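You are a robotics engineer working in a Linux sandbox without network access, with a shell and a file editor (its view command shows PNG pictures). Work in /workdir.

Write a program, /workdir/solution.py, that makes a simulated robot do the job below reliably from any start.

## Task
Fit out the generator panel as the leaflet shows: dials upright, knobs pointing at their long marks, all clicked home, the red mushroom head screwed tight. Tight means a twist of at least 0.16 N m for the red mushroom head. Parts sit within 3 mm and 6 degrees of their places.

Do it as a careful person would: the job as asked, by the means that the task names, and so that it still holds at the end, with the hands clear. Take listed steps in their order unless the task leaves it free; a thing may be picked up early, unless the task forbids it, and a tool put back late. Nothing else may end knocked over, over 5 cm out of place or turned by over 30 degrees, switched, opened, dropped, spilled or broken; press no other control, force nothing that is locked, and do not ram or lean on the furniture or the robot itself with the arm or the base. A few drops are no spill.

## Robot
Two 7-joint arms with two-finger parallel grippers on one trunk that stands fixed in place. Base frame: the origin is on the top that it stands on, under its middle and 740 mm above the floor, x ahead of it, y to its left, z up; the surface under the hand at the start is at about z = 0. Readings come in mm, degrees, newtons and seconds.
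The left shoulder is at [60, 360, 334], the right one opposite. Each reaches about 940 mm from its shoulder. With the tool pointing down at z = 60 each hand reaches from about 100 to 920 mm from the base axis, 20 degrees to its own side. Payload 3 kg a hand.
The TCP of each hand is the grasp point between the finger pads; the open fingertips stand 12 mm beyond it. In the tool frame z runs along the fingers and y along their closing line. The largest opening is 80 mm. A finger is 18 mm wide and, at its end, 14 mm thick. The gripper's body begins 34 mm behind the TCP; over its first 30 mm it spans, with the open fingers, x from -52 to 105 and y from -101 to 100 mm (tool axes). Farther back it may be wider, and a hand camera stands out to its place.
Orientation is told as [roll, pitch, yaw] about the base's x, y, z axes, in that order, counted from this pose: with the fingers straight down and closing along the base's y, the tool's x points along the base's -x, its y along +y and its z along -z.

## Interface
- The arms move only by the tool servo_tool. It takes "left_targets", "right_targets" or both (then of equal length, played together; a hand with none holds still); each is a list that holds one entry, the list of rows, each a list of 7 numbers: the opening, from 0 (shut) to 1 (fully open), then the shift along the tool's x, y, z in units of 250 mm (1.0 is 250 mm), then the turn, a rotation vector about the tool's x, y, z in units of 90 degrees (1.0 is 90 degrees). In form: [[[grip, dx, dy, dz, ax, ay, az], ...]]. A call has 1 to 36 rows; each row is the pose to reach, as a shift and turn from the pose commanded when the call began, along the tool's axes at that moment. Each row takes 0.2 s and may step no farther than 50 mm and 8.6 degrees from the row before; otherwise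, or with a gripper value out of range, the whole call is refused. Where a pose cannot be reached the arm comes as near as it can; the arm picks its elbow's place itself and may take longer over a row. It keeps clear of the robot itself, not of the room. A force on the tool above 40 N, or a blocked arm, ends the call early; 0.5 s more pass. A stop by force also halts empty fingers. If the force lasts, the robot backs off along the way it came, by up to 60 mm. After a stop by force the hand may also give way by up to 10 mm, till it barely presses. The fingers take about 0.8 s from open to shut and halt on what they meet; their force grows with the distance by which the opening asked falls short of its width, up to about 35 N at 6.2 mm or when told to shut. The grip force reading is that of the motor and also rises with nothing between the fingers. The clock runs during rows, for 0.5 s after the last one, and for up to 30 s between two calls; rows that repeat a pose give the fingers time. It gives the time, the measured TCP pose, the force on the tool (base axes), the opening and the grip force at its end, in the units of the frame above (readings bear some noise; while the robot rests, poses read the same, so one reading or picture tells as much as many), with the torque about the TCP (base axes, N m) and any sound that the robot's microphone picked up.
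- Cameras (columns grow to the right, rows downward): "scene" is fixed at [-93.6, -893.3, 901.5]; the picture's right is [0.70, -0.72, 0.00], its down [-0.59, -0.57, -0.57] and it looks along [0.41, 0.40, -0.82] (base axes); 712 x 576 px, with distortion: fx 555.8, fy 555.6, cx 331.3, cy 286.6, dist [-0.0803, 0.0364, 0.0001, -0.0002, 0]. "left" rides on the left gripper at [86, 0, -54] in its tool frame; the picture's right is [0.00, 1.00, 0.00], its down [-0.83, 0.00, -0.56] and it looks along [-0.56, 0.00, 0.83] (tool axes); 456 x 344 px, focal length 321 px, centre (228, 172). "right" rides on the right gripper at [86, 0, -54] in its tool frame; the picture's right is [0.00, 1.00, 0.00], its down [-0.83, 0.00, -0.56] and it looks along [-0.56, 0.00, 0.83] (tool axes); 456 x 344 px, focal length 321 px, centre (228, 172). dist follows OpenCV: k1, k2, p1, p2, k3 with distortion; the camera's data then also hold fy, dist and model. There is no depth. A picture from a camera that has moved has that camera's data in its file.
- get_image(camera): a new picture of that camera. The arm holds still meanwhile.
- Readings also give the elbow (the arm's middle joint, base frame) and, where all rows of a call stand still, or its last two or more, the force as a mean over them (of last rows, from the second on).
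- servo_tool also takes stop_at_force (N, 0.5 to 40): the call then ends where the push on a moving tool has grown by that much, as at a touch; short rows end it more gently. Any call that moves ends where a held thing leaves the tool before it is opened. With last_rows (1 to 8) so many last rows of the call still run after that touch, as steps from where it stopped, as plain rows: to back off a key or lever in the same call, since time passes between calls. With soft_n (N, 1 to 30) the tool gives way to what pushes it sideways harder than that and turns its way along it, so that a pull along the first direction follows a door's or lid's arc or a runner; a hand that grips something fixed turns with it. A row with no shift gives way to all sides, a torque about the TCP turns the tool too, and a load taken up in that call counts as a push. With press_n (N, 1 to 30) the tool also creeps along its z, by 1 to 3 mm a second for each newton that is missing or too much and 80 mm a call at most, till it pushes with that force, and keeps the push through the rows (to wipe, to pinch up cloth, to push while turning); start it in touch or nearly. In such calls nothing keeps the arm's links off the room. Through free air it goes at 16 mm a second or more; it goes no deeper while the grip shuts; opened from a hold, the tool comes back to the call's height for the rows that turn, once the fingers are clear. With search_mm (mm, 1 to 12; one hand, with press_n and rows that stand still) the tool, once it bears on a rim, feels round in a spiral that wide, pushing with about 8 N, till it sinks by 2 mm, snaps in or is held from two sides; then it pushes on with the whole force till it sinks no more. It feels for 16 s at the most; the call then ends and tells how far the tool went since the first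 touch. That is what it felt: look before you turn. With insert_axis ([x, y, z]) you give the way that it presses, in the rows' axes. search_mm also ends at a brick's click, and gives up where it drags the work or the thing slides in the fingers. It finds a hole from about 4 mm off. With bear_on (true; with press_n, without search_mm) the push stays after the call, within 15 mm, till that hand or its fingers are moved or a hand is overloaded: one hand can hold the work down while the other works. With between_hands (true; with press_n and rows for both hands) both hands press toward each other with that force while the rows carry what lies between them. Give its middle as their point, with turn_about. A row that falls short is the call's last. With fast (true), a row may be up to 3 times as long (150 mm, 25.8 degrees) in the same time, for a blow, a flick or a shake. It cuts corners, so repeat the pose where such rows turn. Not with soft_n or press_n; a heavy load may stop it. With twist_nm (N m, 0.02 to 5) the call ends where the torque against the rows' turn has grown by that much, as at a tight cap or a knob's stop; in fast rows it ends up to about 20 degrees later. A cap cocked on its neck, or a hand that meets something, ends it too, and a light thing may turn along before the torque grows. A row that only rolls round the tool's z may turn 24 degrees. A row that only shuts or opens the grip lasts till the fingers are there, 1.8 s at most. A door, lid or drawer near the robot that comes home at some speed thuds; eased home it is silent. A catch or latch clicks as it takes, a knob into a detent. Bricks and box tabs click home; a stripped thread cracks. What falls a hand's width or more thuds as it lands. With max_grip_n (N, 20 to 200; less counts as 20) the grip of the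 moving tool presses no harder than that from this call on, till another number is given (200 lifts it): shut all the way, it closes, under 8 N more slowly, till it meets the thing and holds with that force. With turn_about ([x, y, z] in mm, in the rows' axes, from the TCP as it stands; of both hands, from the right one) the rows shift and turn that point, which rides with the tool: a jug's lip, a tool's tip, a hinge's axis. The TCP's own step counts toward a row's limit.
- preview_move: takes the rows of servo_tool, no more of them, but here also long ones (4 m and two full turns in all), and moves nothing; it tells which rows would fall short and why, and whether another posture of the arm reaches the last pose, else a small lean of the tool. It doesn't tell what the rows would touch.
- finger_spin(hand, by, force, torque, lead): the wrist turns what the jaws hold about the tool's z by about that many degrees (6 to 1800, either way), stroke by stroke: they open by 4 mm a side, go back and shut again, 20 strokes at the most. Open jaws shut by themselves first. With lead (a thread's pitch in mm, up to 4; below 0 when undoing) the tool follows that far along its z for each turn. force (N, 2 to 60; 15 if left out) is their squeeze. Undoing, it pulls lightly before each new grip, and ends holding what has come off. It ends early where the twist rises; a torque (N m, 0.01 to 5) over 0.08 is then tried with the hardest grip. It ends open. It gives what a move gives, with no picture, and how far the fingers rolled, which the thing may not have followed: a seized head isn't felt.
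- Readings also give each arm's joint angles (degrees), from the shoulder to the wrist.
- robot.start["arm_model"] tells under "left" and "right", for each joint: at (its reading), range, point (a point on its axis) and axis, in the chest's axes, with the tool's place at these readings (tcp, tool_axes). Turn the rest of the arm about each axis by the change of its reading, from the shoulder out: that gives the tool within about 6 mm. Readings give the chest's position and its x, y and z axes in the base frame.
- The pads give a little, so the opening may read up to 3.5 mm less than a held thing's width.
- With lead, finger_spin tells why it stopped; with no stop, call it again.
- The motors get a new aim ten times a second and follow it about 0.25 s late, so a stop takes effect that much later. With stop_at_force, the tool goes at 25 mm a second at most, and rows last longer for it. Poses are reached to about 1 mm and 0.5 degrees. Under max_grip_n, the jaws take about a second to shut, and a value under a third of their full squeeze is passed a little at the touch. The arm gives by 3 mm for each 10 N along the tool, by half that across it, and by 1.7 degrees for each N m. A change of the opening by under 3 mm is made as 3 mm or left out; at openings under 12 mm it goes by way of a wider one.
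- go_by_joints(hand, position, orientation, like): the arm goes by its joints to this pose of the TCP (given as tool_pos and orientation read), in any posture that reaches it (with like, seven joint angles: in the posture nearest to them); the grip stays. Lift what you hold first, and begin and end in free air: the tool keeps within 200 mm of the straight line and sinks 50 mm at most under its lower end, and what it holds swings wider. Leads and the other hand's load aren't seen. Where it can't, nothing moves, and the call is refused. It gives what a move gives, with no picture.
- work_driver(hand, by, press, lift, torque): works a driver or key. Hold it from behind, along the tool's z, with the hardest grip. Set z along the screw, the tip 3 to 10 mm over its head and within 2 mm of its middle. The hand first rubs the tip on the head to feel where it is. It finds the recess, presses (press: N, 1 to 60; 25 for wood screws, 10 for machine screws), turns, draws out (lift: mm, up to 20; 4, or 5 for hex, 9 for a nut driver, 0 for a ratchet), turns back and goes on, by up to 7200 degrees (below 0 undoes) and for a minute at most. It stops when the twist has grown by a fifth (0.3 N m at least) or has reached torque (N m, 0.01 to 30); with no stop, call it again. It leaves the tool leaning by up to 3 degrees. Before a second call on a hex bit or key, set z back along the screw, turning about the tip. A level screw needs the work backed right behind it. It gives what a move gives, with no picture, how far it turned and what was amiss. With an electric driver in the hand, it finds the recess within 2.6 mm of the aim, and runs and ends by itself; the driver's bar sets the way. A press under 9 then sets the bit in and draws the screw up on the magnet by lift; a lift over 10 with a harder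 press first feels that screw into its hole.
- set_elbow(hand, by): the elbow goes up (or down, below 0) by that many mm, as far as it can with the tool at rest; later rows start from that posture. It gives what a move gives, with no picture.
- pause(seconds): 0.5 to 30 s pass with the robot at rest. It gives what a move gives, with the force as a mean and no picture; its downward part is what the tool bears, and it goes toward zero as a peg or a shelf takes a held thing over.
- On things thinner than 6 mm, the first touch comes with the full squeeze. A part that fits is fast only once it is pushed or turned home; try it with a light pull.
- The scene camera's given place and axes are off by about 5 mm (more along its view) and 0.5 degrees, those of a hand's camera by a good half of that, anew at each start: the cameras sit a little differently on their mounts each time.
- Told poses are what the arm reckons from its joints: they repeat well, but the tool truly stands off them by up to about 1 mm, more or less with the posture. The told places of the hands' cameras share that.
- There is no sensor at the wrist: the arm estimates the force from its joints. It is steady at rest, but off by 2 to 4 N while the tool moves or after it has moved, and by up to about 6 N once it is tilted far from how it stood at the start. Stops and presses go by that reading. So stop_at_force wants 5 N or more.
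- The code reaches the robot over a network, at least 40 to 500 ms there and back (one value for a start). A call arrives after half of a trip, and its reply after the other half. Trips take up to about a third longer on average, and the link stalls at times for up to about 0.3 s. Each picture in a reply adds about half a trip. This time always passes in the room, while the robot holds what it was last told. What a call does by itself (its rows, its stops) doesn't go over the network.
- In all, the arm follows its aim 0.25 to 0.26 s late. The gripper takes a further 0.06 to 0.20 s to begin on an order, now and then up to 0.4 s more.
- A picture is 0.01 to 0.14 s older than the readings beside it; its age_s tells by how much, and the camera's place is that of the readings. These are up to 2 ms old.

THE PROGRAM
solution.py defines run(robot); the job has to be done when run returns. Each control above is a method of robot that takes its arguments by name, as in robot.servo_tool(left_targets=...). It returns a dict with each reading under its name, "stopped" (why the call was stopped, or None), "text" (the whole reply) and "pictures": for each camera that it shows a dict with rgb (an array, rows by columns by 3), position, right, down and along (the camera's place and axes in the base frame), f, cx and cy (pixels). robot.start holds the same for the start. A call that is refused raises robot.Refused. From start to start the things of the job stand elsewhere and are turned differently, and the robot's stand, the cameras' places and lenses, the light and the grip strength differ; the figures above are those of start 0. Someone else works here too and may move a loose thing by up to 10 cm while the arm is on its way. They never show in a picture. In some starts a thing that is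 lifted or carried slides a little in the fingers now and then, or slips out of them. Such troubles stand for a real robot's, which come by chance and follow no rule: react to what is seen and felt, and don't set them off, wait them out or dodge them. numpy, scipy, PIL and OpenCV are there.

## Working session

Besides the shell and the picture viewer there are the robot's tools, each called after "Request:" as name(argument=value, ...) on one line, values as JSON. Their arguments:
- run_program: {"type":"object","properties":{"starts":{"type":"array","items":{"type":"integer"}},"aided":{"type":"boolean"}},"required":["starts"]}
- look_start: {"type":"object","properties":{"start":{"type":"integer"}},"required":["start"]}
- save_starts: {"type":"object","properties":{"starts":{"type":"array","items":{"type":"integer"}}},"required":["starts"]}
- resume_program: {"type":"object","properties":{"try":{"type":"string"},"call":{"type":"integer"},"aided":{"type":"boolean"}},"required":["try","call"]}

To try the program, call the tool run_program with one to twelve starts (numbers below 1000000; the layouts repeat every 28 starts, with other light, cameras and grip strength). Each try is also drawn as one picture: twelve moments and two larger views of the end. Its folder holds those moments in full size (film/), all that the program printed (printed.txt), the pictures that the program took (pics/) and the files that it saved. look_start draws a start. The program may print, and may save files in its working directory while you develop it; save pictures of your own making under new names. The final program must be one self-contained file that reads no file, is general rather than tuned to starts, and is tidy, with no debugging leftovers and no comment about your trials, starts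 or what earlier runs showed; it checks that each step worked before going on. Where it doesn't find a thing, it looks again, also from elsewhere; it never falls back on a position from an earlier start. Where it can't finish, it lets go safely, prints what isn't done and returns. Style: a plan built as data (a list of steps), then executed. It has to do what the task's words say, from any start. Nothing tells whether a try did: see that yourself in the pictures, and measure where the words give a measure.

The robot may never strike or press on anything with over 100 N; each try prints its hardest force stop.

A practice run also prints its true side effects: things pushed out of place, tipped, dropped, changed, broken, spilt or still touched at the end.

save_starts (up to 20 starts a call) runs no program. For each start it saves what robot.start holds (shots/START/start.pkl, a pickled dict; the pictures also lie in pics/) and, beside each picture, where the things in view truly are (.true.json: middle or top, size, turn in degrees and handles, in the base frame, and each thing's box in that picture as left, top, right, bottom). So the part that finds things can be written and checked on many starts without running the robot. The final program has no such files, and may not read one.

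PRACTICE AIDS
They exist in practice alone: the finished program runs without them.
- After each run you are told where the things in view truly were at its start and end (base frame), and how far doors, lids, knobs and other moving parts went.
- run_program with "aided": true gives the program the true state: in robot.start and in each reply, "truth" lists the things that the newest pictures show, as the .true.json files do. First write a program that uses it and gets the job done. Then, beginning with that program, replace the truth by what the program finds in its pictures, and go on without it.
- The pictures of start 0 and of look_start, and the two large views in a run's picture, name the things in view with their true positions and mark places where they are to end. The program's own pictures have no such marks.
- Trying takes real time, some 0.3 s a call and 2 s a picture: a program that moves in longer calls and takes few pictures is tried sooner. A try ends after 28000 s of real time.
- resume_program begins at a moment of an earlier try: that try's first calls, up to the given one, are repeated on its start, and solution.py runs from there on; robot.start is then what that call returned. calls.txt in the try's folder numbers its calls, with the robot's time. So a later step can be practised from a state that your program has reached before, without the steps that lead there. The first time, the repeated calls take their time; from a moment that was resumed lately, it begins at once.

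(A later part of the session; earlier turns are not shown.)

```bash
cd /workdir; cat src/35_find.py src/40_reach.py
```

```text
# ---------------------------------------------------------------- finding the panel and the leaflet

def find_print(view, shape, poses, slack, step=2.5):
    """Finds a flat print in the planes of these poses, up to `slack` off each; gives its likeness and pose."""
    corners = corners_of(shape)[:, :2]
    low, high = corners.min(0), corners.max(0)
    pattern = np.zeros((high - low).astype(int), np.float32)
    for colour, outline, _ in shape:
        cv2.fillConvexPoly(pattern, np.round(outline[:, :2] - low).astype(np.int32)[:, ::-1],
                           float(PALETTE[CODE[colour], 1]))
    pattern = cv2.resize(pattern, None, fx=1 / step, fy=1 / step, interpolation=cv2.INTER_AREA)
    pad = (np.array(slack) / step).astype(int)
    xs, ys = (low[k] + step * (np.arange(-pad[k], pattern.shape[k] + pad[k]) + 0.5) for k in (0, 1))
    grid = np.stack(np.meshgrid(xs, ys, [0.0], indexing='ij'), -1)[:, :, 0]
    grey = cv2.GaussianBlur(view.image[..., 1], (0, 0), 0.8)
    best = (-1.0, None)
    for pose in poses:
        pixels = view.project(pose(grid)).astype(np.float32)
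        flat = cv2.remap(grey, pixels[..., 0], pixels[..., 1], cv2.INTER_LINEAR, borderValue=float(grey.mean()))
        _, likeness, _, (column, row) = cv2.minMaxLoc(cv2.matchTemplate(flat, pattern, cv2.TM_CCOEFF_NORMED))
        if likeness > best[0]:
            best = (likeness, Pose(pose([*(np.array([row, column]) - pad) * step, 0]), pose.R))
    return best


def find_panel(view):
    poses = [Pose.upright(330, -350, PANEL_HEIGHT, yaw) for yaw in np.arange(-30, 30.1, 1.5)]
    likeness, pose = find_print(view, PANEL_BOX[1:] + PANEL_PRINT, poses, (160, 350))
    return pose if likeness > 0.55 else None


def find_leaflet(view, panel):
    slope = Pose(np.zeros(3), turn('y', -LEAFLET_SLOPE))
    poses = [panel.at_height(0) * Pose.upright(x, 0, 0, yaw) * slope
             for x in range(105, 250, 5) for yaw in range(-16, 17, 2)]
    likeness, pose = find_print(view, LEAFLET_PRINT, poses, (5, 300), step=5)
    return pose if likeness > 0.45 else None


def panel_edges(view, shape, panel, reach, hidden):
    """The edges of the labels and the near rims of the holes; a far rim blends into the hole's wall."""
    points, pixels, normals, sought = find_edges(view, shape, panel, reach, hidden)
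    keep = (points[:, 2] > 0.1) | (((view.project(view.origin - 100 * UP) - pixels) * normals).sum(1) > 0)
    return points[keep], pixels[keep], normals[keep], sought - (~keep).sum()


def calibrate(views, hidden, panel, doubt):
    """The panel's pose and the camera's mount that agree best with several pictures, and the error left."""
    def posed(numbers):
        for view in views:
            view.remount(numbers[3:])
        return panel.nudged(np.r_[numbers[:2], 0, 0, 0, numbers[2]])

    def errors(numbers):
        pose = posed(numbers)
        return np.concatenate([edge_errors(view, pose, edges) for view, edges in zip(views, found)])

    spread = np.array([doubt, doubt, doubt / 7, 1, 1, 1.5, 0.1, 0.1, 0.1])
    numbers = np.zeros(9)
    for reach in (9, 7, 5, 3, 2):
        pose = posed(numbers)
        found = [panel_edges(view, PANEL_PRINT, pose, reach, mask) for view, mask in zip(views, hidden)]
        numbers = least_squares(lambda x: np.r_[errors(x), x / spread], numbers, loss='soft_l1', f_scale=0.4,
                                x_scale='jac', max_nfev=20).x
    return posed(numbers), numbers[3:], np.median(abs(errors(numbers)))


def light_on_panel(views, panel):
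    """The pixel value of a neutral grey that is as bright as the panel's top."""
    bare = panel([[x, y, 0] for x in (-45, -5, 15) for y in (-140, -87, -29, 29, 87, 140)])
    shades = np.vstack([view.sample(view.project(bare)[None])[0][view.inside(view.project(bare))] for view in views])
    return np.median(shades, 0) / PALETTE[CODE['panel']]


# ---------------------------------------------------------------- finding the parts

@dataclass
class Sighting:
    part: Part
    pose: Pose
    evidence: float      # mm^2 of the picture that the part explains, weighted by how well
    seen: float = 0.0    # the share of the part that is in sight

    def convinces(self, strictness):
        return self.evidence > 0.06 * strictness * self.seen * self.part.kind.size ** 2


def disc(width):
    return cv2.getStructuringElement(cv2.MORPH_ELLIPSE, (int(width) | 1,) * 2)


class Search:
    """Looks for parts in one picture, given the colour codes that are expected there without them."""

    def __init__(self, view, expected):
        self.view = view
        self.gains = {}
        self.scale = view.picture['f'] / max(view.origin[2], 150)
        self.clutter = self.find_clutter(expected == CODE['table'])
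        self.hidden = (expected == UNKNOWN) | self.clutter
        table = (expected == CODE['table']) & ~self.clutter
        self.background = unlikeness(view.image, self.local_colour(table), 0.75, 1.08)
        self.bare = table & (self.background < 0.06)
        self.background[cv2.dilate(table.astype(np.uint8), disc(5)) == 0] = 1
        for code in set(np.unique(expected)) - {CODE['table'], UNKNOWN}:
            near = cv2.dilate((expected == code).astype(np.uint8), disc(5)) > 0
            self.background[near] = np.minimum(self.background, view.unlike(code))[near]

    def find_clutter(self, open_ground):
        """The pixels of things that are neither the table nor small enough to be a part."""
        image = self.view.image
        strange = (np.ptp(image, axis=2) > 0.1) & open_ground
        strange = cv2.morphologyEx(strange.astype(np.uint8), cv2.MORPH_OPEN, disc(3))
        solid = cv2.morphologyEx(strange, cv2.MORPH_CLOSE, disc(12 * self.scale))
        large = cv2.erode(solid, disc(65 * self.scale), borderValue=0)
        clutter = np.zeros_like(solid)
        for outline in cv2.findContours(solid, cv2.RETR_EXTERNAL, cv2.CHAIN_APPROX_SIMPLE)[0]:
            patch = cv2.drawContours(np.zeros_like(solid), [outline], 0, 1, -1)
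            if (patch & large).any():
                clutter |= patch
        return clutter > 0

    def local_colour(self, table):
        """The table's colour at each pixel, with what stands on it smoothed away."""
        small = cv2.resize(self.view.image, None, fx=0.25, fy=0.25, interpolation=cv2.INTER_AREA)
        shown = cv2.resize(table.astype(np.float32), small.shape[1::-1], interpolation=cv2.INTER_AREA) > 0.99
        shown &= (np.ptp(small, axis=2) < 0.1) & (small[..., 1] > 0.3)
        blur = cv2.GaussianBlur(np.dstack([small, shown]) * shown[..., None], (0, 0), 6 * self.scale)
        around = (blur[..., :3] + 1e-5 * PALETTE[CODE['table']]) / (blur[..., 3:] + 1e-5)
        filled = np.clip(np.where(shown[..., None], small, around) * 160, 0, 255).astype(np.uint8)
        return cv2.resize(cv2.medianBlur(filled, int(22 * self.scale) | 1).astype(np.float32) / 160, self.view.size)

    def gain(self, code):
        """How much better a colour explains each pixel than the background does."""
        if code not in self.gains:
            self.gains[code] = np.where(self.hidden, np.float32(0), self.background - self.view.unlike(code))
        return self.gains[code]

    def rule_out(self, things):
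        """Hides what these (shape, pose) pairs explain from all further searches."""
        self.hidden = self.hidden | cover(self.view, things, int(3 * self.scale))
        self.gains = {}

    def hints(self, part, colours, z, most):
        """The places at the level z where the picture shows a patch of these colours, about the part's size."""
        size = int(part.kind.size * 0.8 * self.view.picture['f'] / (self.view.origin[2] - z)) | 1
        gain = np.maximum(np.max([self.gain(CODE[colour]) for colour in colours], 0), 0)
        patch = cv2.GaussianBlur(gain, (0, 0), size / 3.5) - cv2.blur(gain, (3 * size, 3 * size))
        rows, columns = np.nonzero((patch > 0.015) & (patch == cv2.dilate(patch, np.ones((size, size), np.uint8))))
        order = np.argsort(-patch[rows, columns])[:most]
        return self.view.cast(np.c_[columns, rows][order], z)

    def match(self, part, pose, slack):
        """Slides the part, posed so, by up to `slack` mm to where it explains the picture best."""
        view = self.view
        middle = pose(part.middle)
        scale = view.picture['f'] / np.linalg.norm(middle - view.origin)
        pad, rim = int(slack * scale) + 1, int(3 * scale) + 1
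        pixels = view.project(pose(corners_of(part.shape)))
        corner = np.floor(pixels.min(0)).astype(int) - rim
        size = np.ceil(pixels.max(0)).astype(int) + rim + 1 - corner
        if not view.inside(view.project(middle)) or size.max() > 300:
            return Sighting(part, pose, 0.0)
        codes = paint(np.zeros(size[::-1], np.uint8), view, part.shape, pose, corner=corner)
        around = cv2.dilate(codes, np.ones((2 * rim + 1,) * 2, np.uint8)) > 0

        def window(image, margin):
            shift = np.float32([[1, 0, margin - corner[0]], [0, 1, margin - corner[1]]])
            return cv2.warpAffine(image, shift, tuple(map(int, size + 2 * margin)), flags=cv2.INTER_NEAREST)

        total, own = 0, window(self.gain(CODE[part.colour]), pad)
        for code in np.unique(codes[around]):
            gain = window(self.gain(code), pad) if code else np.float32(0)
            gain = gain - np.maximum(own - np.maximum(gain, 0), 0)
            total = total + cv2.matchTemplate(gain, ((codes == code) & around).astype(np.float32), cv2.TM_CCORR)
        _, best, _, place = cv2.minMaxLoc(total)
        moved = view.cast(view.project(middle) + place - pad, middle[2])
        seen = window((~self.hidden).astype(np.uint8), 0)[codes > 0].mean()
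        return Sighting(part, pose.shifted(moved - middle), best / scale ** 2, seen)

    def best_match(self, part, poses, slack):
        return max((self.match(part, pose, slack) for pose in poses), key=evidence_of)

    def again(self, part):
        """The sighting of a part near its known pose. A knob's pointer is sought anew if it shows clearly elsewhere."""
        sighting = self.refined(self.match(part, part.pose, 5))
        if part.kind is not KNOB or part.tilt or sighting.seen < 0.8:
            return sighting
        same = self.match(part, sighting.pose, 0)
        best = self.best_match(part, [sighting.pose * Pose.upright(0, 0, 0, yaw) for yaw in range(10, 360, 10)], 0)
        return self.refined(best) if best.evidence > same.evidence + 2 else sighting

    def standing(self, part):
        """Sightings of a part that stands upright on the table."""
        kind = part.kind
        sightings = []
        for x, y, _ in self.hints(part, ('dial',) if kind is METER else (part.colour,), kind.height, most=6):
            yaws = np.arange(0, kind.symmetry, 15) if kind.square else [0]
            best = self.best_match(part, [Pose.upright(x, y, 0, yaw) for yaw in yaws], 12)
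            if best.evidence > 0.02 * kind.size ** 2:
                yaws = np.arange(0, 360, 10) if kind is KNOB else best.pose.yaw + np.array([-5, 0, 5]) * kind.square
                best = self.best_match(part, [Pose.upright(*best.pose.p, yaw) for yaw in set(yaws)], 2)
                sightings.append(self.refined(best))
        return sightings

    def toppled(self, part):
        """Sightings of a part that lies on its side or stands on its head."""
        sightings = []
        for spot in self.hints(part, (part.colour, 'body'), part.kind.size / 2, most=4):
            for tilt in part.kind.rests:
                yaws = range(0, 360 if tilt < 180 else 90 if part.kind.square else 1, 15)
                best = self.best_match(part, [Pose.upright(*spot[:2], 0, yaw) * part.lying(tilt) for yaw in yaws], 18)
                if best.evidence > 0.02 * part.kind.size ** 2:
                    sightings.append(self.refined(best))
        return sightings

    def refined(self, sighting):
        """The sighting after a fit of its edges; the fewer of them are found, the less it counts."""
        part, pose = sighting.part, sighting.pose

        def posed(numbers):
            return pose.nudged(np.r_[numbers[:2], 0, 0, 0, numbers[2]], about=pose(part.middle))

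        spread = (3, 3, 8 if part.kind.symmetry or 1 < pose.tilt < 179 else 0.01)
        numbers, share = fit(self.view, part.shape, posed, spread, self.hidden, reaches=(2, 1.5))
        if part.kind is METER and pose.tilt < 1:
            share *= self.rim_likeness(part, posed(numbers))
        return Sighting(part, posed(numbers), sighting.evidence * share, sighting.seen)

    def rim_likeness(self, part, pose):
        """Meters differ by the shade of their rims, which is judged against their dials."""
        rim, dial = (np.median(self.view.sample(self.view.project(pose(points))[None])[..., 1]) for points in (
            np.vstack([oblong(44, width, 40.5) for width in (10, 30)] + [oblong(width, 44, 40.5) for width in (10, 30)]),
            np.vstack([oblong(length, width, 41, x=5) for length in (4, 24) for width in (12, 32)])))
        shade = PALETTE[CODE[part.colour], 1] / PALETTE[CODE['dial'], 1]
        return np.exp(-((rim / max(dial, 0.1) - shade) / 0.2) ** 2)


def evidence_of(sighting):
    return sighting.evidence


def weighed(sighting, searches):
    """The sighting with the evidence of all the pictures that show its place."""
    matches = [search.match(sighting.part, sighting.pose, 2) for search in searches]
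    matches = [search.refined(match) for search, match in zip(searches, matches) if match.seen > 0.6]
    return Sighting(sighting.part, sighting.pose, np.mean([match.evidence for match in matches] or [0]), sighting.seen)


def share_out(sightings):
    """Gives each part its best sighting, and each place to the part that explains it best."""
    chosen = []
    for sighting in sorted(sightings, key=evidence_of, reverse=True):
        clash = any(other.part is sighting.part or np.linalg.norm(other.pose.p - sighting.pose.p)
                    < (other.part.kind.size + sighting.part.kind.size) * 0.5 for other in chosen)
        if not clash:
            chosen.append(sighting)
    return chosen


# ---------------------------------------------------------------- the robot's shape and reach

TOOL_DOWN = np.diag([-1.0, 1.0, -1.0])
FULL_OPENING = 80.0
HOVER = 160.0            # the height at which the hands travel
APPROACH = 55.0          # the last stretch to a grasp, which is straight down
FACING = 20.0            # the bearing in which the right arm waits, which turns its wide shoulder out of the left one's way
CAMERA = Pose(np.array([86.0, 0, -54]), turn('y', -34.2))     # in the tool's axes, looking along its z


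def tool_pose(position, yaw, lean, roll=0.0):
    """With no yaw the camera is on the robot's side of the hand; a lean then points the fingers at the robot."""
    return Pose(np.array(position, float), turn('ZXY', (yaw, roll, lean)) @ TOOL_DOWN)


def block(x, y, z):
    return [('body', *(oblong(x[1] - x[0], y[1] - y[0], level, np.mean(x), np.mean(y)) for level in z))]


def fingers(opening):
    """The fingers' shape, in the tool's axes."""
    return sum((block((-half, half), sorted([side * opening / 2, side * (opening / 2 + thick)]), z)
                for side in (-1, 1) for half, thick, z in ((9, 14, (-6, 12)), (10, 20, (-14, -6)), (11, 27, (-34, -14)))),
               [])


HAND = (block((-17, 17), (-102, 102), (-100, -34)) + block((-21, 21), (-65, 65), (-100, -34))
        + block((-28, 28), (-45, 45), (-100, -60)) + block((-52, -20), (-17, 17), (-80, -44))
        + block((86, 102), (-13, 13), (-82, -47)) + block((76, 109), (-13, 13), (-73, -56))
        + block((28, 76), (-4, 4), (-95, -70)) + block((-42, 42), (-42, 42), (-170, -107)))


def skin(shape, gap=6.0):
    """Points all over the sides and the ends of a shape's pieces."""
    points = []
    for _, low, high in shape:
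        corners = np.vstack([low, high])
        ticks = [np.linspace(a, b, int(np.ceil((b - a) / gap)) + 1) for a, b in zip(corners.min(0), corners.max(0))]
        grid = np.stack(np.meshgrid(*ticks), -1).reshape(-1, 3)
        points.append(grid[(np.isclose(grid, corners.min(0)) | np.isclose(grid, corners.max(0))).any(1)])
    return np.vstack(points)


HAND_SKIN = skin(HAND)


class Chain:
    """An arm's kinematics, for many postures at once."""

    def __init__(self, start, side):
        model = start['arm_model'][side]
        chest = Pose(np.array(start['chest position'], float), np.array(start['chest axes'], float).T)
        self.at, (self.low, self.high) = np.array(model['at']), np.array(model['range']).T
        self.points, axes = chest(model['point']), model['axis'] @ chest.R.T
        self.axes = axes / np.linalg.norm(axes, axis=1, keepdims=True)
        self.tool = Pose(chest(model['tcp']), Rotation.from_matrix(chest.R @ np.transpose(model['tool_axes'])).as_matrix())
        self.shoulder, self.base = self.points[0], self.points[0] * [1, 1, 0]
        self.way = np.sign(self.axes[0, 2])

    def forward(self, joints):
        """The tool's positions and axes, and a point and the axis of every joint."""
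        R, shift, points, axes = np.tile(np.eye(3), (len(joints), 1, 1)), 0, [], []
        for point, axis, change in zip(self.points, self.axes, (joints - self.at).T):
            points.append(R @ point + shift)
            axes.append(R @ axis)
            R = R @ Rotation.from_rotvec(change[:, None] * axis, degrees=True).as_matrix()
            shift = points[-1] - R @ point
        return R @ self.tool.p + shift, R @ self.tool.R, np.stack(points, 1), np.stack(axes, 1)

    def bearing(self, positions):
        return np.degrees(np.arctan2(*(positions - self.base)[..., 1::-1].T))

    def above(self, positions):
        """Where the hand hovers over these positions: near its base it has to draw back as it rises."""
        outward = (positions - self.base) * [1, 1, 0]
        distance = np.linalg.norm(outward, axis=-1, keepdims=True)
        raised = positions + UP * np.maximum(HOVER - positions[..., 2:], 0)
        return raised + outward / distance * 0.4 * np.maximum(260 - distance, 0)

    def inverse(self, positions, R, joints=None):
        """Joints that reach these poses with the elbow up, and how many degrees they leave to the nearest limit."""
        if joints is None:
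            bearing, yaw = self.bearing(positions), np.degrees(np.arctan2(-R[:, 0, 1], R[:, 1, 1]))
            joints = np.tile([0.0, 0, 0, 140, 0, 50, 0], (len(R), 1))
            joints[:, 0], joints[:, 6] = self.way * bearing, self.way * (bearing - yaw)
        joints, free = joints.copy(), [0, 1, 3, 4, 5, 6]
        for _ in range(20):
            tool, axes_now, points, axes = self.forward(joints)
            miss = np.c_[positions - tool, 200 * Rotation.from_matrix(R @ axes_now.transpose(0, 2, 1)).as_rotvec()]
            J = np.concatenate([np.cross(axes, tool[:, None] - points), 200 * axes], 2)[:, free]
            step = np.degrees(np.linalg.solve(J @ J.transpose(0, 2, 1) + 25 * np.eye(6), J @ miss[..., None])[..., 0])
            joints[:, free] += step * np.minimum(1, 25 / (abs(step).max(1, keepdims=True) + 1e-9))
        middle = (self.low + self.high) / 2
        joints = wrapped(joints - middle) + middle
        room = np.minimum(joints - self.low, self.high - joints).min(1)
        return joints, np.where(np.linalg.norm(miss, axis=1) < 0.5, room, -1)


# ---------------------------------------------------------------- what stands in the way

class Ground:
    """How high things stand over each cell of the table."""
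    CELL = 2.0
    CORNER = np.array([-200.0, -950.0])
    CELLS = (500, 750)
    MARGINS = ((1, 14.0), (3, 4.0), (6, 1.0), (9, 0.0))     # a gap in mm, and the cost of having no wider one

    def __init__(self, things, clutter, shoulder):
        self.shoulder = shoulder + np.outer(np.linspace(-75, 75, 7), turn('z', FACING)[:, 1])
        self.height = clutter * np.float32(30)
        for shape, pose in things:
            for _, low, high in shape:
                corners = pose(np.vstack([low, high]))
                hull = cv2.convexHull(self.cells(corners)[:, ::-1].astype(np.int32))
                left, top, width, length = cv2.boundingRect(hull)
                window = self.height[top:top + length, left:left + width]
                piece = cv2.fillConvexPoly(np.zeros_like(window), hull - (left, top), float(corners[:, 2].max()))
                np.maximum(window, piece, out=window)
        self.grown = {}

    @classmethod
    def cells(cls, points):
        return np.clip(np.round((points[..., :2] - cls.CORNER) / cls.CELL).astype(int), 0, np.subtract(cls.CELLS, 1))

    @classmethod
    def middles(cls):
        return np.dstack([np.indices(cls.CELLS).transpose(1, 2, 0) * cls.CELL + cls.CORNER, np.zeros(cls.CELLS)])

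    def gap(self, points, margin):
        """How far points are above whatever stands within `margin` of them."""
        if margin not in self.grown:
            self.grown[margin] = cv2.dilate(self.height, disc(2 * margin / self.CELL + 1))
        cells = self.cells(points)
        return points[..., 2] - self.grown[margin][cells[..., 0], cells[..., 1]]

    def hand_clear(self, positions, R, opening, margin):
        """For which of these poses the hand keeps `margin` off things, as their indices."""
        clear = np.arange(len(R))
        for points, least in ((HAND_SKIN[::9], margin * 0.8), (skin(fingers(opening), 4.0), 1), (HAND_SKIN, margin * 0.8)):
            placed = positions[clear, None] + points @ R[clear].transpose(0, 2, 1)
            clear = clear[self.gap(placed, margin).min(1) > least]
        return clear

    def hand_cost(self, positions, R, opening):
        """What it costs that the hand, posed so, comes close to things; infinite where it comes too close."""
        cost, clear = np.full(len(R), np.inf), np.arange(len(R))
        for margin, price in self.MARGINS:
            clear = clear[self.hand_clear(positions[clear], R[clear], opening, margin)]
            cost[clear] = price
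        return cost

    def arm_clear(self, chain, joints):
        """Whether the forearm and the wrist, which bulges along its axis, keep off things and off the waiting arm."""
        tool, R, points, axes = chain.forward(joints)
        forearm = np.stack([points[:, 4] + share * (points[:, 3] - points[:, 4]) for share in np.linspace(0, 0.4, 5)], 1)
        links = np.hstack([forearm, np.stack([points[:, 4:7:2].mean(1), tool - 225 * R[:, :, 2]], 1)])
        bulge = np.hstack([forearm[:, :3] + side * axes[:, 5:6] for side in (-78, 78)])
        apart = np.linalg.norm(bulge[:, :, None] - self.shoulder, axis=-1).min((1, 2))
        return (self.gap(links, 58).min(1) > 58) & (apart > 120)


def reach_costs(chain, ground, poses, opening, from_above=True):
    """What each pose costs an arm, which as a rule comes down to it from above; infinite where it cannot."""
    positions, R = np.array([pose.p for pose in poses]), np.array([pose.R for pose in poses])
    cost = np.concatenate([ground.hand_cost(positions[k:k + 500], R[k:k + 500], opening) for k in range(0, len(R), 500)])
    clear = np.isfinite(cost)
    if clear.any():
        positions, R = positions[clear], R[clear]
        higher = [positions + UP * np.clip(HOVER - positions[:, 2:], 0, APPROACH), chain.above(positions)]
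        joints, room, twist = None, np.inf, 0
        for level in [positions] + higher * from_above:
            joints, room_here = chain.inverse(level, R, joints)
            room = np.minimum(room, np.where(ground.arm_clear(chain, joints), room_here, 0))
            twist = np.maximum(twist, abs(joints[:, 4]))
        cost[clear] += np.where(room > 1, (twist / 40) ** 2 + 4 / np.maximum(room, 1), np.inf)
    return cost
```

```bash
cd /workdir; cat src/50_arm.py src/55_scene.py
```

```text
# ---------------------------------------------------------------- moving an arm

class Trouble(Exception):
    """Something did not go as planned."""


class Refusal(Trouble):
    """The robot would not do a move."""


class GiveUp(Exception):
    """A step cannot be finished."""


class Arm:
    """One arm with its hand and camera. `readings` holds the robot's latest reply, which the arms share."""

    def __init__(self, robot, side, readings):
        self.robot, self.side, self.readings = robot, side, readings
        self.chain = Chain(robot.start, side)
        self.asked = min(self.opening, FULL_OPENING)
        self.mount, self.white, self.calibrated = np.zeros(6), 160.0, False
        self.part, self.held = None, None     # what the hand holds, and its pose in the tool's axes
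        self.span = 0.0                       # how wide that is between the fingers
        self.failures = []                    # tool poses that the arm did not get to

    @property
    def pose(self):
        R = turn('xyz', self.readings[self.side + '_orientation']) @ TOOL_DOWN
        return Pose(np.array(self.readings[self.side + '_tool_pos'], float), R)

    @property
    def opening(self):
        return self.readings[self.side + '_gripper_width']

    @property
    def joints(self):
        return np.array(self.readings[self.side + '_joint angles'], float)

    @property
    def force(self):
        return np.array(self.readings[self.side + '_contact_force'], float)

    def call(self, control, **arguments):
        try:
            reply = getattr(self.robot, control)(**arguments)
        except self.robot.Refused as refusal:
            raise Refusal(f'{control} was refused: {refusal}') from None
        self.readings.update(reply)
        return reply

    def rows(self, poses, step):
        """The rows that take the tool through these poses along straight lines, `step` mm a row."""
        changes = [np.zeros(6)]
        for pose in poses:
            change = self.pose.inverse() * pose
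            goal = np.r_[change.p, Rotation.from_matrix(change.R).as_rotvec(degrees=True)]
            distance, angle = np.linalg.norm((goal - changes[-1]).reshape(2, 3), axis=1)
            count = int(np.clip(np.ceil(max(distance / step, angle / 7)), 1, 34 // len(poses)))
            changes += list(np.linspace(changes[-1], goal, count + 1)[1:])
        return [[self.asked / FULL_OPENING, *(change / np.repeat([250, 90], 3)).tolist()] for change in changes[1:]]

    def play(self, rows, **options):
        return self.call('servo_tool', **{self.side + '_targets': [rows]}, **options)

    def move(self, *poses, step=25.0, rest=0, **options):
        rows = self.rows(poses, step)
        return self.play(rows + rows[-1:] * rest, **options)

    def roll(self, degrees, **options):
        """Turns the tool about its own axis."""
        count = int(np.ceil(abs(degrees) / 18))
        return self.play([[self.asked / FULL_OPENING, 0, 0, 0, 0, 0, degrees * (k + 1) / count / 90] for k in range(count)],
                         **options)

    def off(self, pose):
        """How far the tool is from a pose, in mm and degrees."""
        return np.linalg.norm(self.pose.p - pose.p), angle_of(self.pose.R.T @ pose.R)

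    def arrive(self, pose, **options):
        """Moves through what should be free air."""
        reply = self.move(pose, **options)
        distance, angle = self.off(pose)
        if reply['stopped'] or distance > 4 or angle > 3:
            raise Trouble(f'the {self.side} hand stopped {distance:.0f} mm short: {reply["stopped"]}')

    def can_reach(self, pose):
        reply = self.call('preview_move', **{self.side + '_targets': [self.rows([pose], 25)]})
        return 'every row is in reach' in reply['text']

    def costs(self, ground, poses, opening, from_above=True):
        """What each of these tool poses costs: dear near one where the arm has failed, barred where it has twice."""
        blame = np.zeros(len(poses))
        for failure in self.failures:
            apart = np.linalg.norm([pose.p - failure.p for pose in poses], axis=1)
            turned = np.degrees(Rotation.from_matrix([failure.R.T @ pose.R for pose in poses]).magnitude())
            blame += np.exp(-(apart / 50) ** 2 - (turned / 18) ** 2)
        return reach_costs(self.chain, ground, poses, opening, from_above) + np.where(blame < 1.3, 25 * blame, np.inf)

    def joints_for(self, pose):
        joints, room = self.chain.inverse(pose.p[None], pose.R[None])
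        if room[0] < 0:
            raise Trouble(f'the {self.side} arm cannot reach {pose.p.round()}')
        return joints[0]

    def room_to_roll(self, pose):
        return self.chain.high[6] - self.chain.inverse(pose.p[None], pose.R[None])[0][0, 6]

    def swing(self, pose):
        """Goes to a pose by the joints, which keeps the arm in the posture that was planned."""
        reply = self.call('go_by_joints', hand=self.side, position=pose.p.tolist(), like=self.joints_for(pose).tolist(),
                          orientation=Rotation.from_matrix(pose.R @ TOOL_DOWN).as_euler('xyz', degrees=True).tolist())
        distance, angle = self.off(pose)
        if reply['stopped'] or distance > 6 or angle > 4:
            raise Trouble(f'the {self.side} arm stopped {distance:.0f} mm short: {reply["stopped"]}')

    def rise(self):
        """Straight up from among the things, then on to the travelling height."""
        if self.pose.p[2] < HOVER - 10:
            self.move(self.pose.shifted(UP * min(APPROACH, HOVER - self.pose.p[2])),
                      Pose(self.chain.above(self.pose.p), self.pose.R), step=18)

    def set_opening(self, opening):
        if abs(opening - self.asked) > 1:
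            self.asked = float(min(opening, FULL_OPENING))
            self.move(self.pose)

    def holds(self):
        return -4 < self.opening - self.span < 7

    def look(self):
        return View(self.call('get_image', camera=self.side)['pictures'][self.side], self.mount, self.white)


# ---------------------------------------------------------------- what is known of the table

ARM_FOOT = stack(circle, 'body', (180, 0), (130, 140), (130, 400))
ARM_KEEP_OUT = stack(circle, 'body', (200, 0), (200, 146)) + stack(circle, 'body', (130, 146), (130, 420))
MAST = stack(circle, 'body', (130, 0), (130, 900))
WALL = block((730, 800), (-950, 550), (0, 2000))
NEXT_JOB = block((-150, 400), (590, 1100), (0, 60)) + block((-150, 400), (770, 1100), (0, 260))     # from the panel
LEAFLET_STAND = sum((block((x, 200), (-213, 213), (0, min(266, (x + 5) * 1.73))) for x in range(-3, 156, 4)), [])


class Scene:
    def __init__(self, parts, arms):
        self.parts, self.arms = parts, arms
        self.panel = self.leaflet = None
        self.bare = np.zeros(Ground.CELLS, bool)        # seen as bare table
        self.clutter = np.zeros(Ground.CELLS, bool)     # seen under something that is not part of the job
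        self.table = []                                 # points that are sure to be on the table

    def home(self, part, panel=None):
        """The pose in which a part is to end."""
        return (panel or self.panel) * Pose.upright(*part.place, part.kind.home)

    def ahead(self, part):
        """The scene as it will be when a part's turn comes."""
        later, count = copy(self), self.parts.index(part)
        later.parts = [replace(done, pose=self.home(done), mounted=True) for done in self.parts[:count]] + self.parts[count:]
        return later

    def loose(self):
        held = [arm.part for arm in self.arms]
        return [part for part in self.parts if not part.mounted and part not in held]

    def placed(self, parts):
        return [(part.shape, part.pose) for part in parts if part.pose is not None]

    def on_panel(self, without=None):
        """The stud, the shafts and what has been mounted, but for the place of one part."""
        posts = [(SHAFT if part.kind is KNOB else STUD, self.panel * Pose.upright(*part.place)) for part in self.parts
                 if part.kind in (KNOB, COLLAR) and (without is None or part.place != without.place)]
        return posts + [([piece for piece in part.shape if piece[2][0, 2] + part.kind.home > 0], part.pose)
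                        for part in self.parts if part.mounted and part is not without]

    def ground(self, without=None, ignoring=()):
        """What the hands have to keep clear of while they handle one part."""
        things = [(ARM_KEEP_OUT, Pose.upright(*arm.chain.base)) for arm in self.arms] + [(MAST + WALL, Pose.upright(0, 0))]
        if self.panel is not None:
            things += [(PANEL_BOX + PANEL_LUGS + NEXT_JOB, self.panel)] + self.on_panel(without)
        if self.leaflet is not None:
            things.append((LEAFLET_STAND, Pose.upright(*self.leaflet.p, self.leaflet.yaw)))
        things += self.placed(part for part in self.loose() if part is not without and part not in ignoring)
        return Ground(things, self.clutter & ~self.bare, self.arms[0].chain.shoulder)

    def in_the_way(self, view, arm):
        """The pixels where the hand, its load, or what stands on the panel may hide the panel's top."""
        things = [(fingers(arm.opening), arm.pose)] + self.on_panel()
        return cover(view, things + ([(arm.part.shape, arm.pose * arm.held)] if arm.part else []), 5)

    def search(self, view, arm):
        """Prepares a search for the loose parts in a picture."""
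        expected = paint(np.zeros(view.size[::-1], np.uint8), view, PANEL_LUGS, self.panel, UNKNOWN)
        paint(expected, view, PANEL_BOX, self.panel)
        paint(expected, view, PANEL_BOX[1:], self.panel, UNKNOWN)
        others = [(ARM_FOOT[:1], Pose.upright(*each.chain.base)) for each in self.arms]
        others += [(stack(circle, 'body', (130, 0), (130, 120)), Pose.upright(0, 0)), (LEAFLET_SHEET, self.leaflet)]
        expected[cover(view, others, 3) | self.in_the_way(view, arm)] = UNKNOWN
        return Search(view, expected)

    def chart(self, search):
        """Notes where a picture shows bare table, and where clutter."""
        pixels = search.view.project(Ground.middles()).astype(np.float32)
        for cells, shown in ((self.bare, search.bare), (self.clutter, search.clutter)):
            cells |= cv2.remap(shown.astype(np.uint8), pixels[..., 0], pixels[..., 1], cv2.INTER_NEAREST) > 0

    def review(self, search):
        """Brings the loose parts' poses up to date from one picture; gives the parts that it shows."""
        known = [search.again(part) for part in self.loose() if part.pose is not None and not part.lost]
        known = [sighting for sighting in known if sighting.seen > 0.6 and sighting.convinces(0.5)]
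        search.rule_out((sighting.part.shape, sighting.pose) for sighting in known)
        others = [part for part in self.loose() if part not in [sighting.part for sighting in known]]
        moved = [sighting for part in others for sighting in search.standing(part) + (search.toppled(part) if part.lost else [])
                 if sighting.seen > 0.9 and sighting.convinces(1.2)
                 and (part.lost or part.pose is None or np.linalg.norm(sighting.pose.p - part.pose.p) < 130)]
        shown = known + share_out(moved)
        for sighting in shown:
            if sighting.seen > 0.8:
                part = sighting.part
                part.pose, part.tilt, part.lost = sighting.pose, round(sighting.pose.tilt), False
        return [sighting.part for sighting in shown]

    def free_spots(self, part, count):
        """Bare places on the table, well clear of everything, where the right arm grasps at ease."""
        hull = cv2.convexHull(Ground.cells(np.array(self.table))[:, ::-1].astype(np.int32))
        free = (cv2.fillConvexPoly(np.zeros(Ground.CELLS, np.uint8), hull, 1) > 0) & (self.ground(part).height == 0)
        room = cv2.distanceTransform(free.astype(np.uint8), cv2.DIST_L2, 5) * Ground.CELL - part.kind.size / 2
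        seen = cv2.blur(self.bare.astype(np.float32), (25, 25))
        middles = Ground.middles()
        distance = np.linalg.norm(middles - self.arms[0].chain.base, axis=2)
        room[np.linalg.norm(middles - part.pose.p, axis=2) < 70] = 0
        merit = np.where((room > 15) & (seen > 0.8), np.minimum(room, 80) - 0.5 * abs(distance - 380), -np.inf)
        spots = []
        while len(spots) < count and np.isfinite(merit.max()):
            spots.append(middles[np.unravel_index(merit.argmax(), merit.shape)])
            merit[np.linalg.norm(middles - spots[-1], axis=2) < 60] = -np.inf
        return spots


# ---------------------------------------------------------------- choosing grasps

YAW_STEP = 7.5
YAWS = np.arange(0, 360, YAW_STEP)
LEANS = np.arange(-25.0, 60.1, 5)
PLAY = 9.0               # by how much the fingers open wider than what they take
RELAY_COST = {'right': 9.0, 'left': 11.0}


@dataclass(frozen=True)
class Manner:
    """How a grasp departs from the plain one. The part comes partly into line with the fingers as they shut."""
    roll: float = 0.0
    skew: float = 0.0
    lift: float = 0.0

    @property
    def cost(self):
        return (self.roll / 8) ** 2 + abs(self.skew) / 8 + abs(self.lift) / 3

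    def opening(self, kind):
        return kind.width * (1 + np.sin(np.radians(abs(self.skew)))) + PLAY + abs(self.roll) / 4

    def suits(self, kind):
        tip = kind.finger_tips[0] + self.lift + kind.width / 2 * np.sin(np.radians(abs(self.roll)))
        return tip <= kind.finger_tips[1] and (kind.square or not self.skew)


PLAIN = Manner()
MANNERS = sorted((Manner(roll, skew, lift) for roll in (0, 8, -8, 14, -14, 20, -20)
                  for skew in (0, 8, -8, 15, -15) for lift in (0, -2, 3)), key=lambda manner: manner.cost)


@dataclass
class Grasp:
    cost: float
    arm: Arm = None
    tool: Pose = None        # in the part's axes, before the fingers shut
    held: Pose = None        # the part in the tool's axes, once they have
    span: float = 0.0        # of the part between the fingers
    opening: float = 0.0
    direct: bool = False     # whether the part goes on to the panel in this grasp


def tip_depth(lean):
    """How far the fingers reach below the TCP."""
    return 12 * np.cos(np.radians(lean)) + 9 * abs(np.sin(np.radians(lean)))


def tool_on(kind, yaw, lean, manner=PLAIN):
    """The tool's pose in the axes of an upright part."""
    return tool_pose([0, 0, kind.finger_tips[0] + tip_depth(lean) + manner.lift], yaw + manner.skew, lean, manner.roll)


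@lru_cache(maxsize=None)
def tools_on(kind, manner, any_yaw):
    usable = np.flatnonzero((YAWS % 90 == 0) | any_yaw)
    return usable, [tool_on(kind, YAWS[k], lean, manner) for k in usable for lean in LEANS]


def grasp_costs(arm, ground, kind, pose, manner=PLAIN, any_yaw=False):
    """The costs of all grasps of an upright part at this pose, by yaw and lean."""
    usable, tools = tools_on(kind, manner, any_yaw or not kind.square)
    cost = np.full((len(YAWS), len(LEANS)), np.inf)
    cost[usable] = arm.costs(ground, [pose * tool for tool in tools], manner.opening(kind)).reshape(len(usable), -1)
    return cost


def alike(kind):
    """The turns about its axis that leave a part looking the same."""
    return np.arange(0, 360, kind.symmetry or YAW_STEP)


def mounting_costs(scene, ground, part):
    """What it costs to mount a part with each grasp, turned as suits that grasp best."""
    least, best, most = part.kind.leans
    cost = grasp_costs(scene.arms[0], ground, part.kind, scene.home(part))
    cost = np.min([np.roll(cost, int(round(yaw / YAW_STEP)), 0) for yaw in alike(part.kind)], 0)
    return cost + np.where((LEANS >= least) & (LEANS <= most), ((LEANS - best) / 12) ** 2, np.inf)


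def awkwardness(scene, part, spot, yaws):
    """How ill a part, set down at a spot with these yaws, stands for the right arm to mount it from there."""
    chain, home = scene.arms[0].chain, scene.home(part)
    ideal = home.yaw + chain.bearing(spot) - chain.bearing(home.p)
    return np.minimum((wrapped(yaws - ideal, 90 if part.kind.square else part.kind.symmetry or 1) / 25) ** 2, 8)


def relay_costs(scene, ground, arm, part):
    """What it costs an arm to set a part down in a better place with each grasp."""
    cost = np.full((len(YAWS), len(LEANS)), np.inf)
    for spot in scene.free_spots(part, 3):
        there = grasp_costs(arm, ground, part.kind, Pose.upright(*spot), any_yaw=True)
        for k, extra in enumerate(awkwardness(scene, part, spot, YAWS)):
            cost = np.minimum(cost, np.roll(there, -k, 0) + extra)
    return cost + RELAY_COST[arm.side] + (LEANS / 35) ** 2


def landings(scene, part, count, yaws):
    """Poses in which a part may be let go on the table, and their costs. One that has toppled is turned up by steps."""
    tilts = {0: 0}
    if part.tilt:
        tilts = {tilt: tilt / 3 for tilt in range(0, part.kind.steady + 1, 10)} | {part.tilt: 30}
    if part.tilt == 180:
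        tilts |= {90: 12, 105: 15}
    rests = [(part.lying(tilt), cost) for tilt, cost in tilts.items()]
    found = [(Pose.upright(*spot, yaw) * rest, cost + k + awkwardness(scene, part, spot, yaw) * (not part.tilt))
             for k, spot in enumerate(scene.free_spots(part, count)) for yaw in yaws for rest, cost in rests]
    return [pose for pose, _ in found], np.array([cost for _, cost in found])


def righting_grasp(scene, ground, part):
    """The cheapest grasp by which a toppled part can be stood up, or at least be laid down in a better place."""
    kind, rest, best = part.kind, part.lying(part.tilt), Grasp(np.inf)
    holds = [(yaw, rest([0, 0, kind.finger_tips[0] + 4]), kind.width) for yaw in (0, 180)]
    if 75 < part.tilt < 105:
        holds += [(yaw, rest(part.middle), kind.height + 1) for yaw in (90, 270)]
    turns = [0, 12, -12] if part.tilt < 180 else range(0, 360, 90 if kind.square else 15)
    frames = [Pose.upright(*part.spot, part.pose.yaw + turned) for turned in turns]
    askew = np.abs(turns) / 2 * (part.tilt < 180)
    ends, extra = landings(scene, part, 2, YAWS[::3])
    for (yaw, point, span), arm, lean in product(holds if ends else (), scene.arms, np.arange(-35, 61, 5)):
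        tool, opening = tool_pose(point, yaw, lean), span + PLAY + 5
        tool = tool.shifted(-6 * tool.R[:, 2])
        tool = tool.at_height(max(tool.p[2], tip_depth(lean) + 3))
        cost = arm.costs(ground, [frame * tool for frame in frames], opening) + RELAY_COST[arm.side] + askew
        if cost.min() + extra.min() < best.cost:
            held = tool.inverse() * rest
            cost += np.min(arm.costs(ground, [end * held.inverse() for end in ends], opening) + extra)
            if cost.min() < best.cost:
                best = Grasp(cost.min(), arm, part.pose.inverse() * frames[cost.argmin()] * tool, held, span, opening)
    return best


def choose_grasp(scene, part, ignoring=(), direct=True):
    """The cheapest grasp by which a part gets on to the panel, or else to a place from which it can."""
    ground, kind = scene.ground(part, ignoring), part.kind
    if part.tilt:
        return righting_grasp(scene, ground, part)
    best = Grasp(np.inf)

    def cheapest(arm, manner, onward, is_direct):
        if best.cost <= onward.min() + manner.cost or not manner.suits(kind):
            return best
        cost = grasp_costs(arm, ground, kind, part.pose, manner) + onward + manner.cost
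        k, j = np.unravel_index(cost.argmin(), cost.shape)
        held = tool_on(kind, YAWS[k], LEANS[j], Manner(manner.roll / 2, manner.skew / 2, manner.lift)).inverse()
        tool = tool_on(kind, YAWS[k], LEANS[j], manner)
        found = Grasp(cost[k, j], arm, tool, held, kind.width, manner.opening(kind), is_direct)
        return found if found.cost < best.cost else best

    if direct:
        best = cheapest(scene.arms[0], PLAIN, mounting_costs(scene, ground, part), True)
    for arm in scene.arms:
        if best.cost > RELAY_COST[arm.side]:
            onward = relay_costs(scene, ground, arm, part)
            for manner in MANNERS:
                best = cheapest(arm, manner, onward, False)
    return best
```

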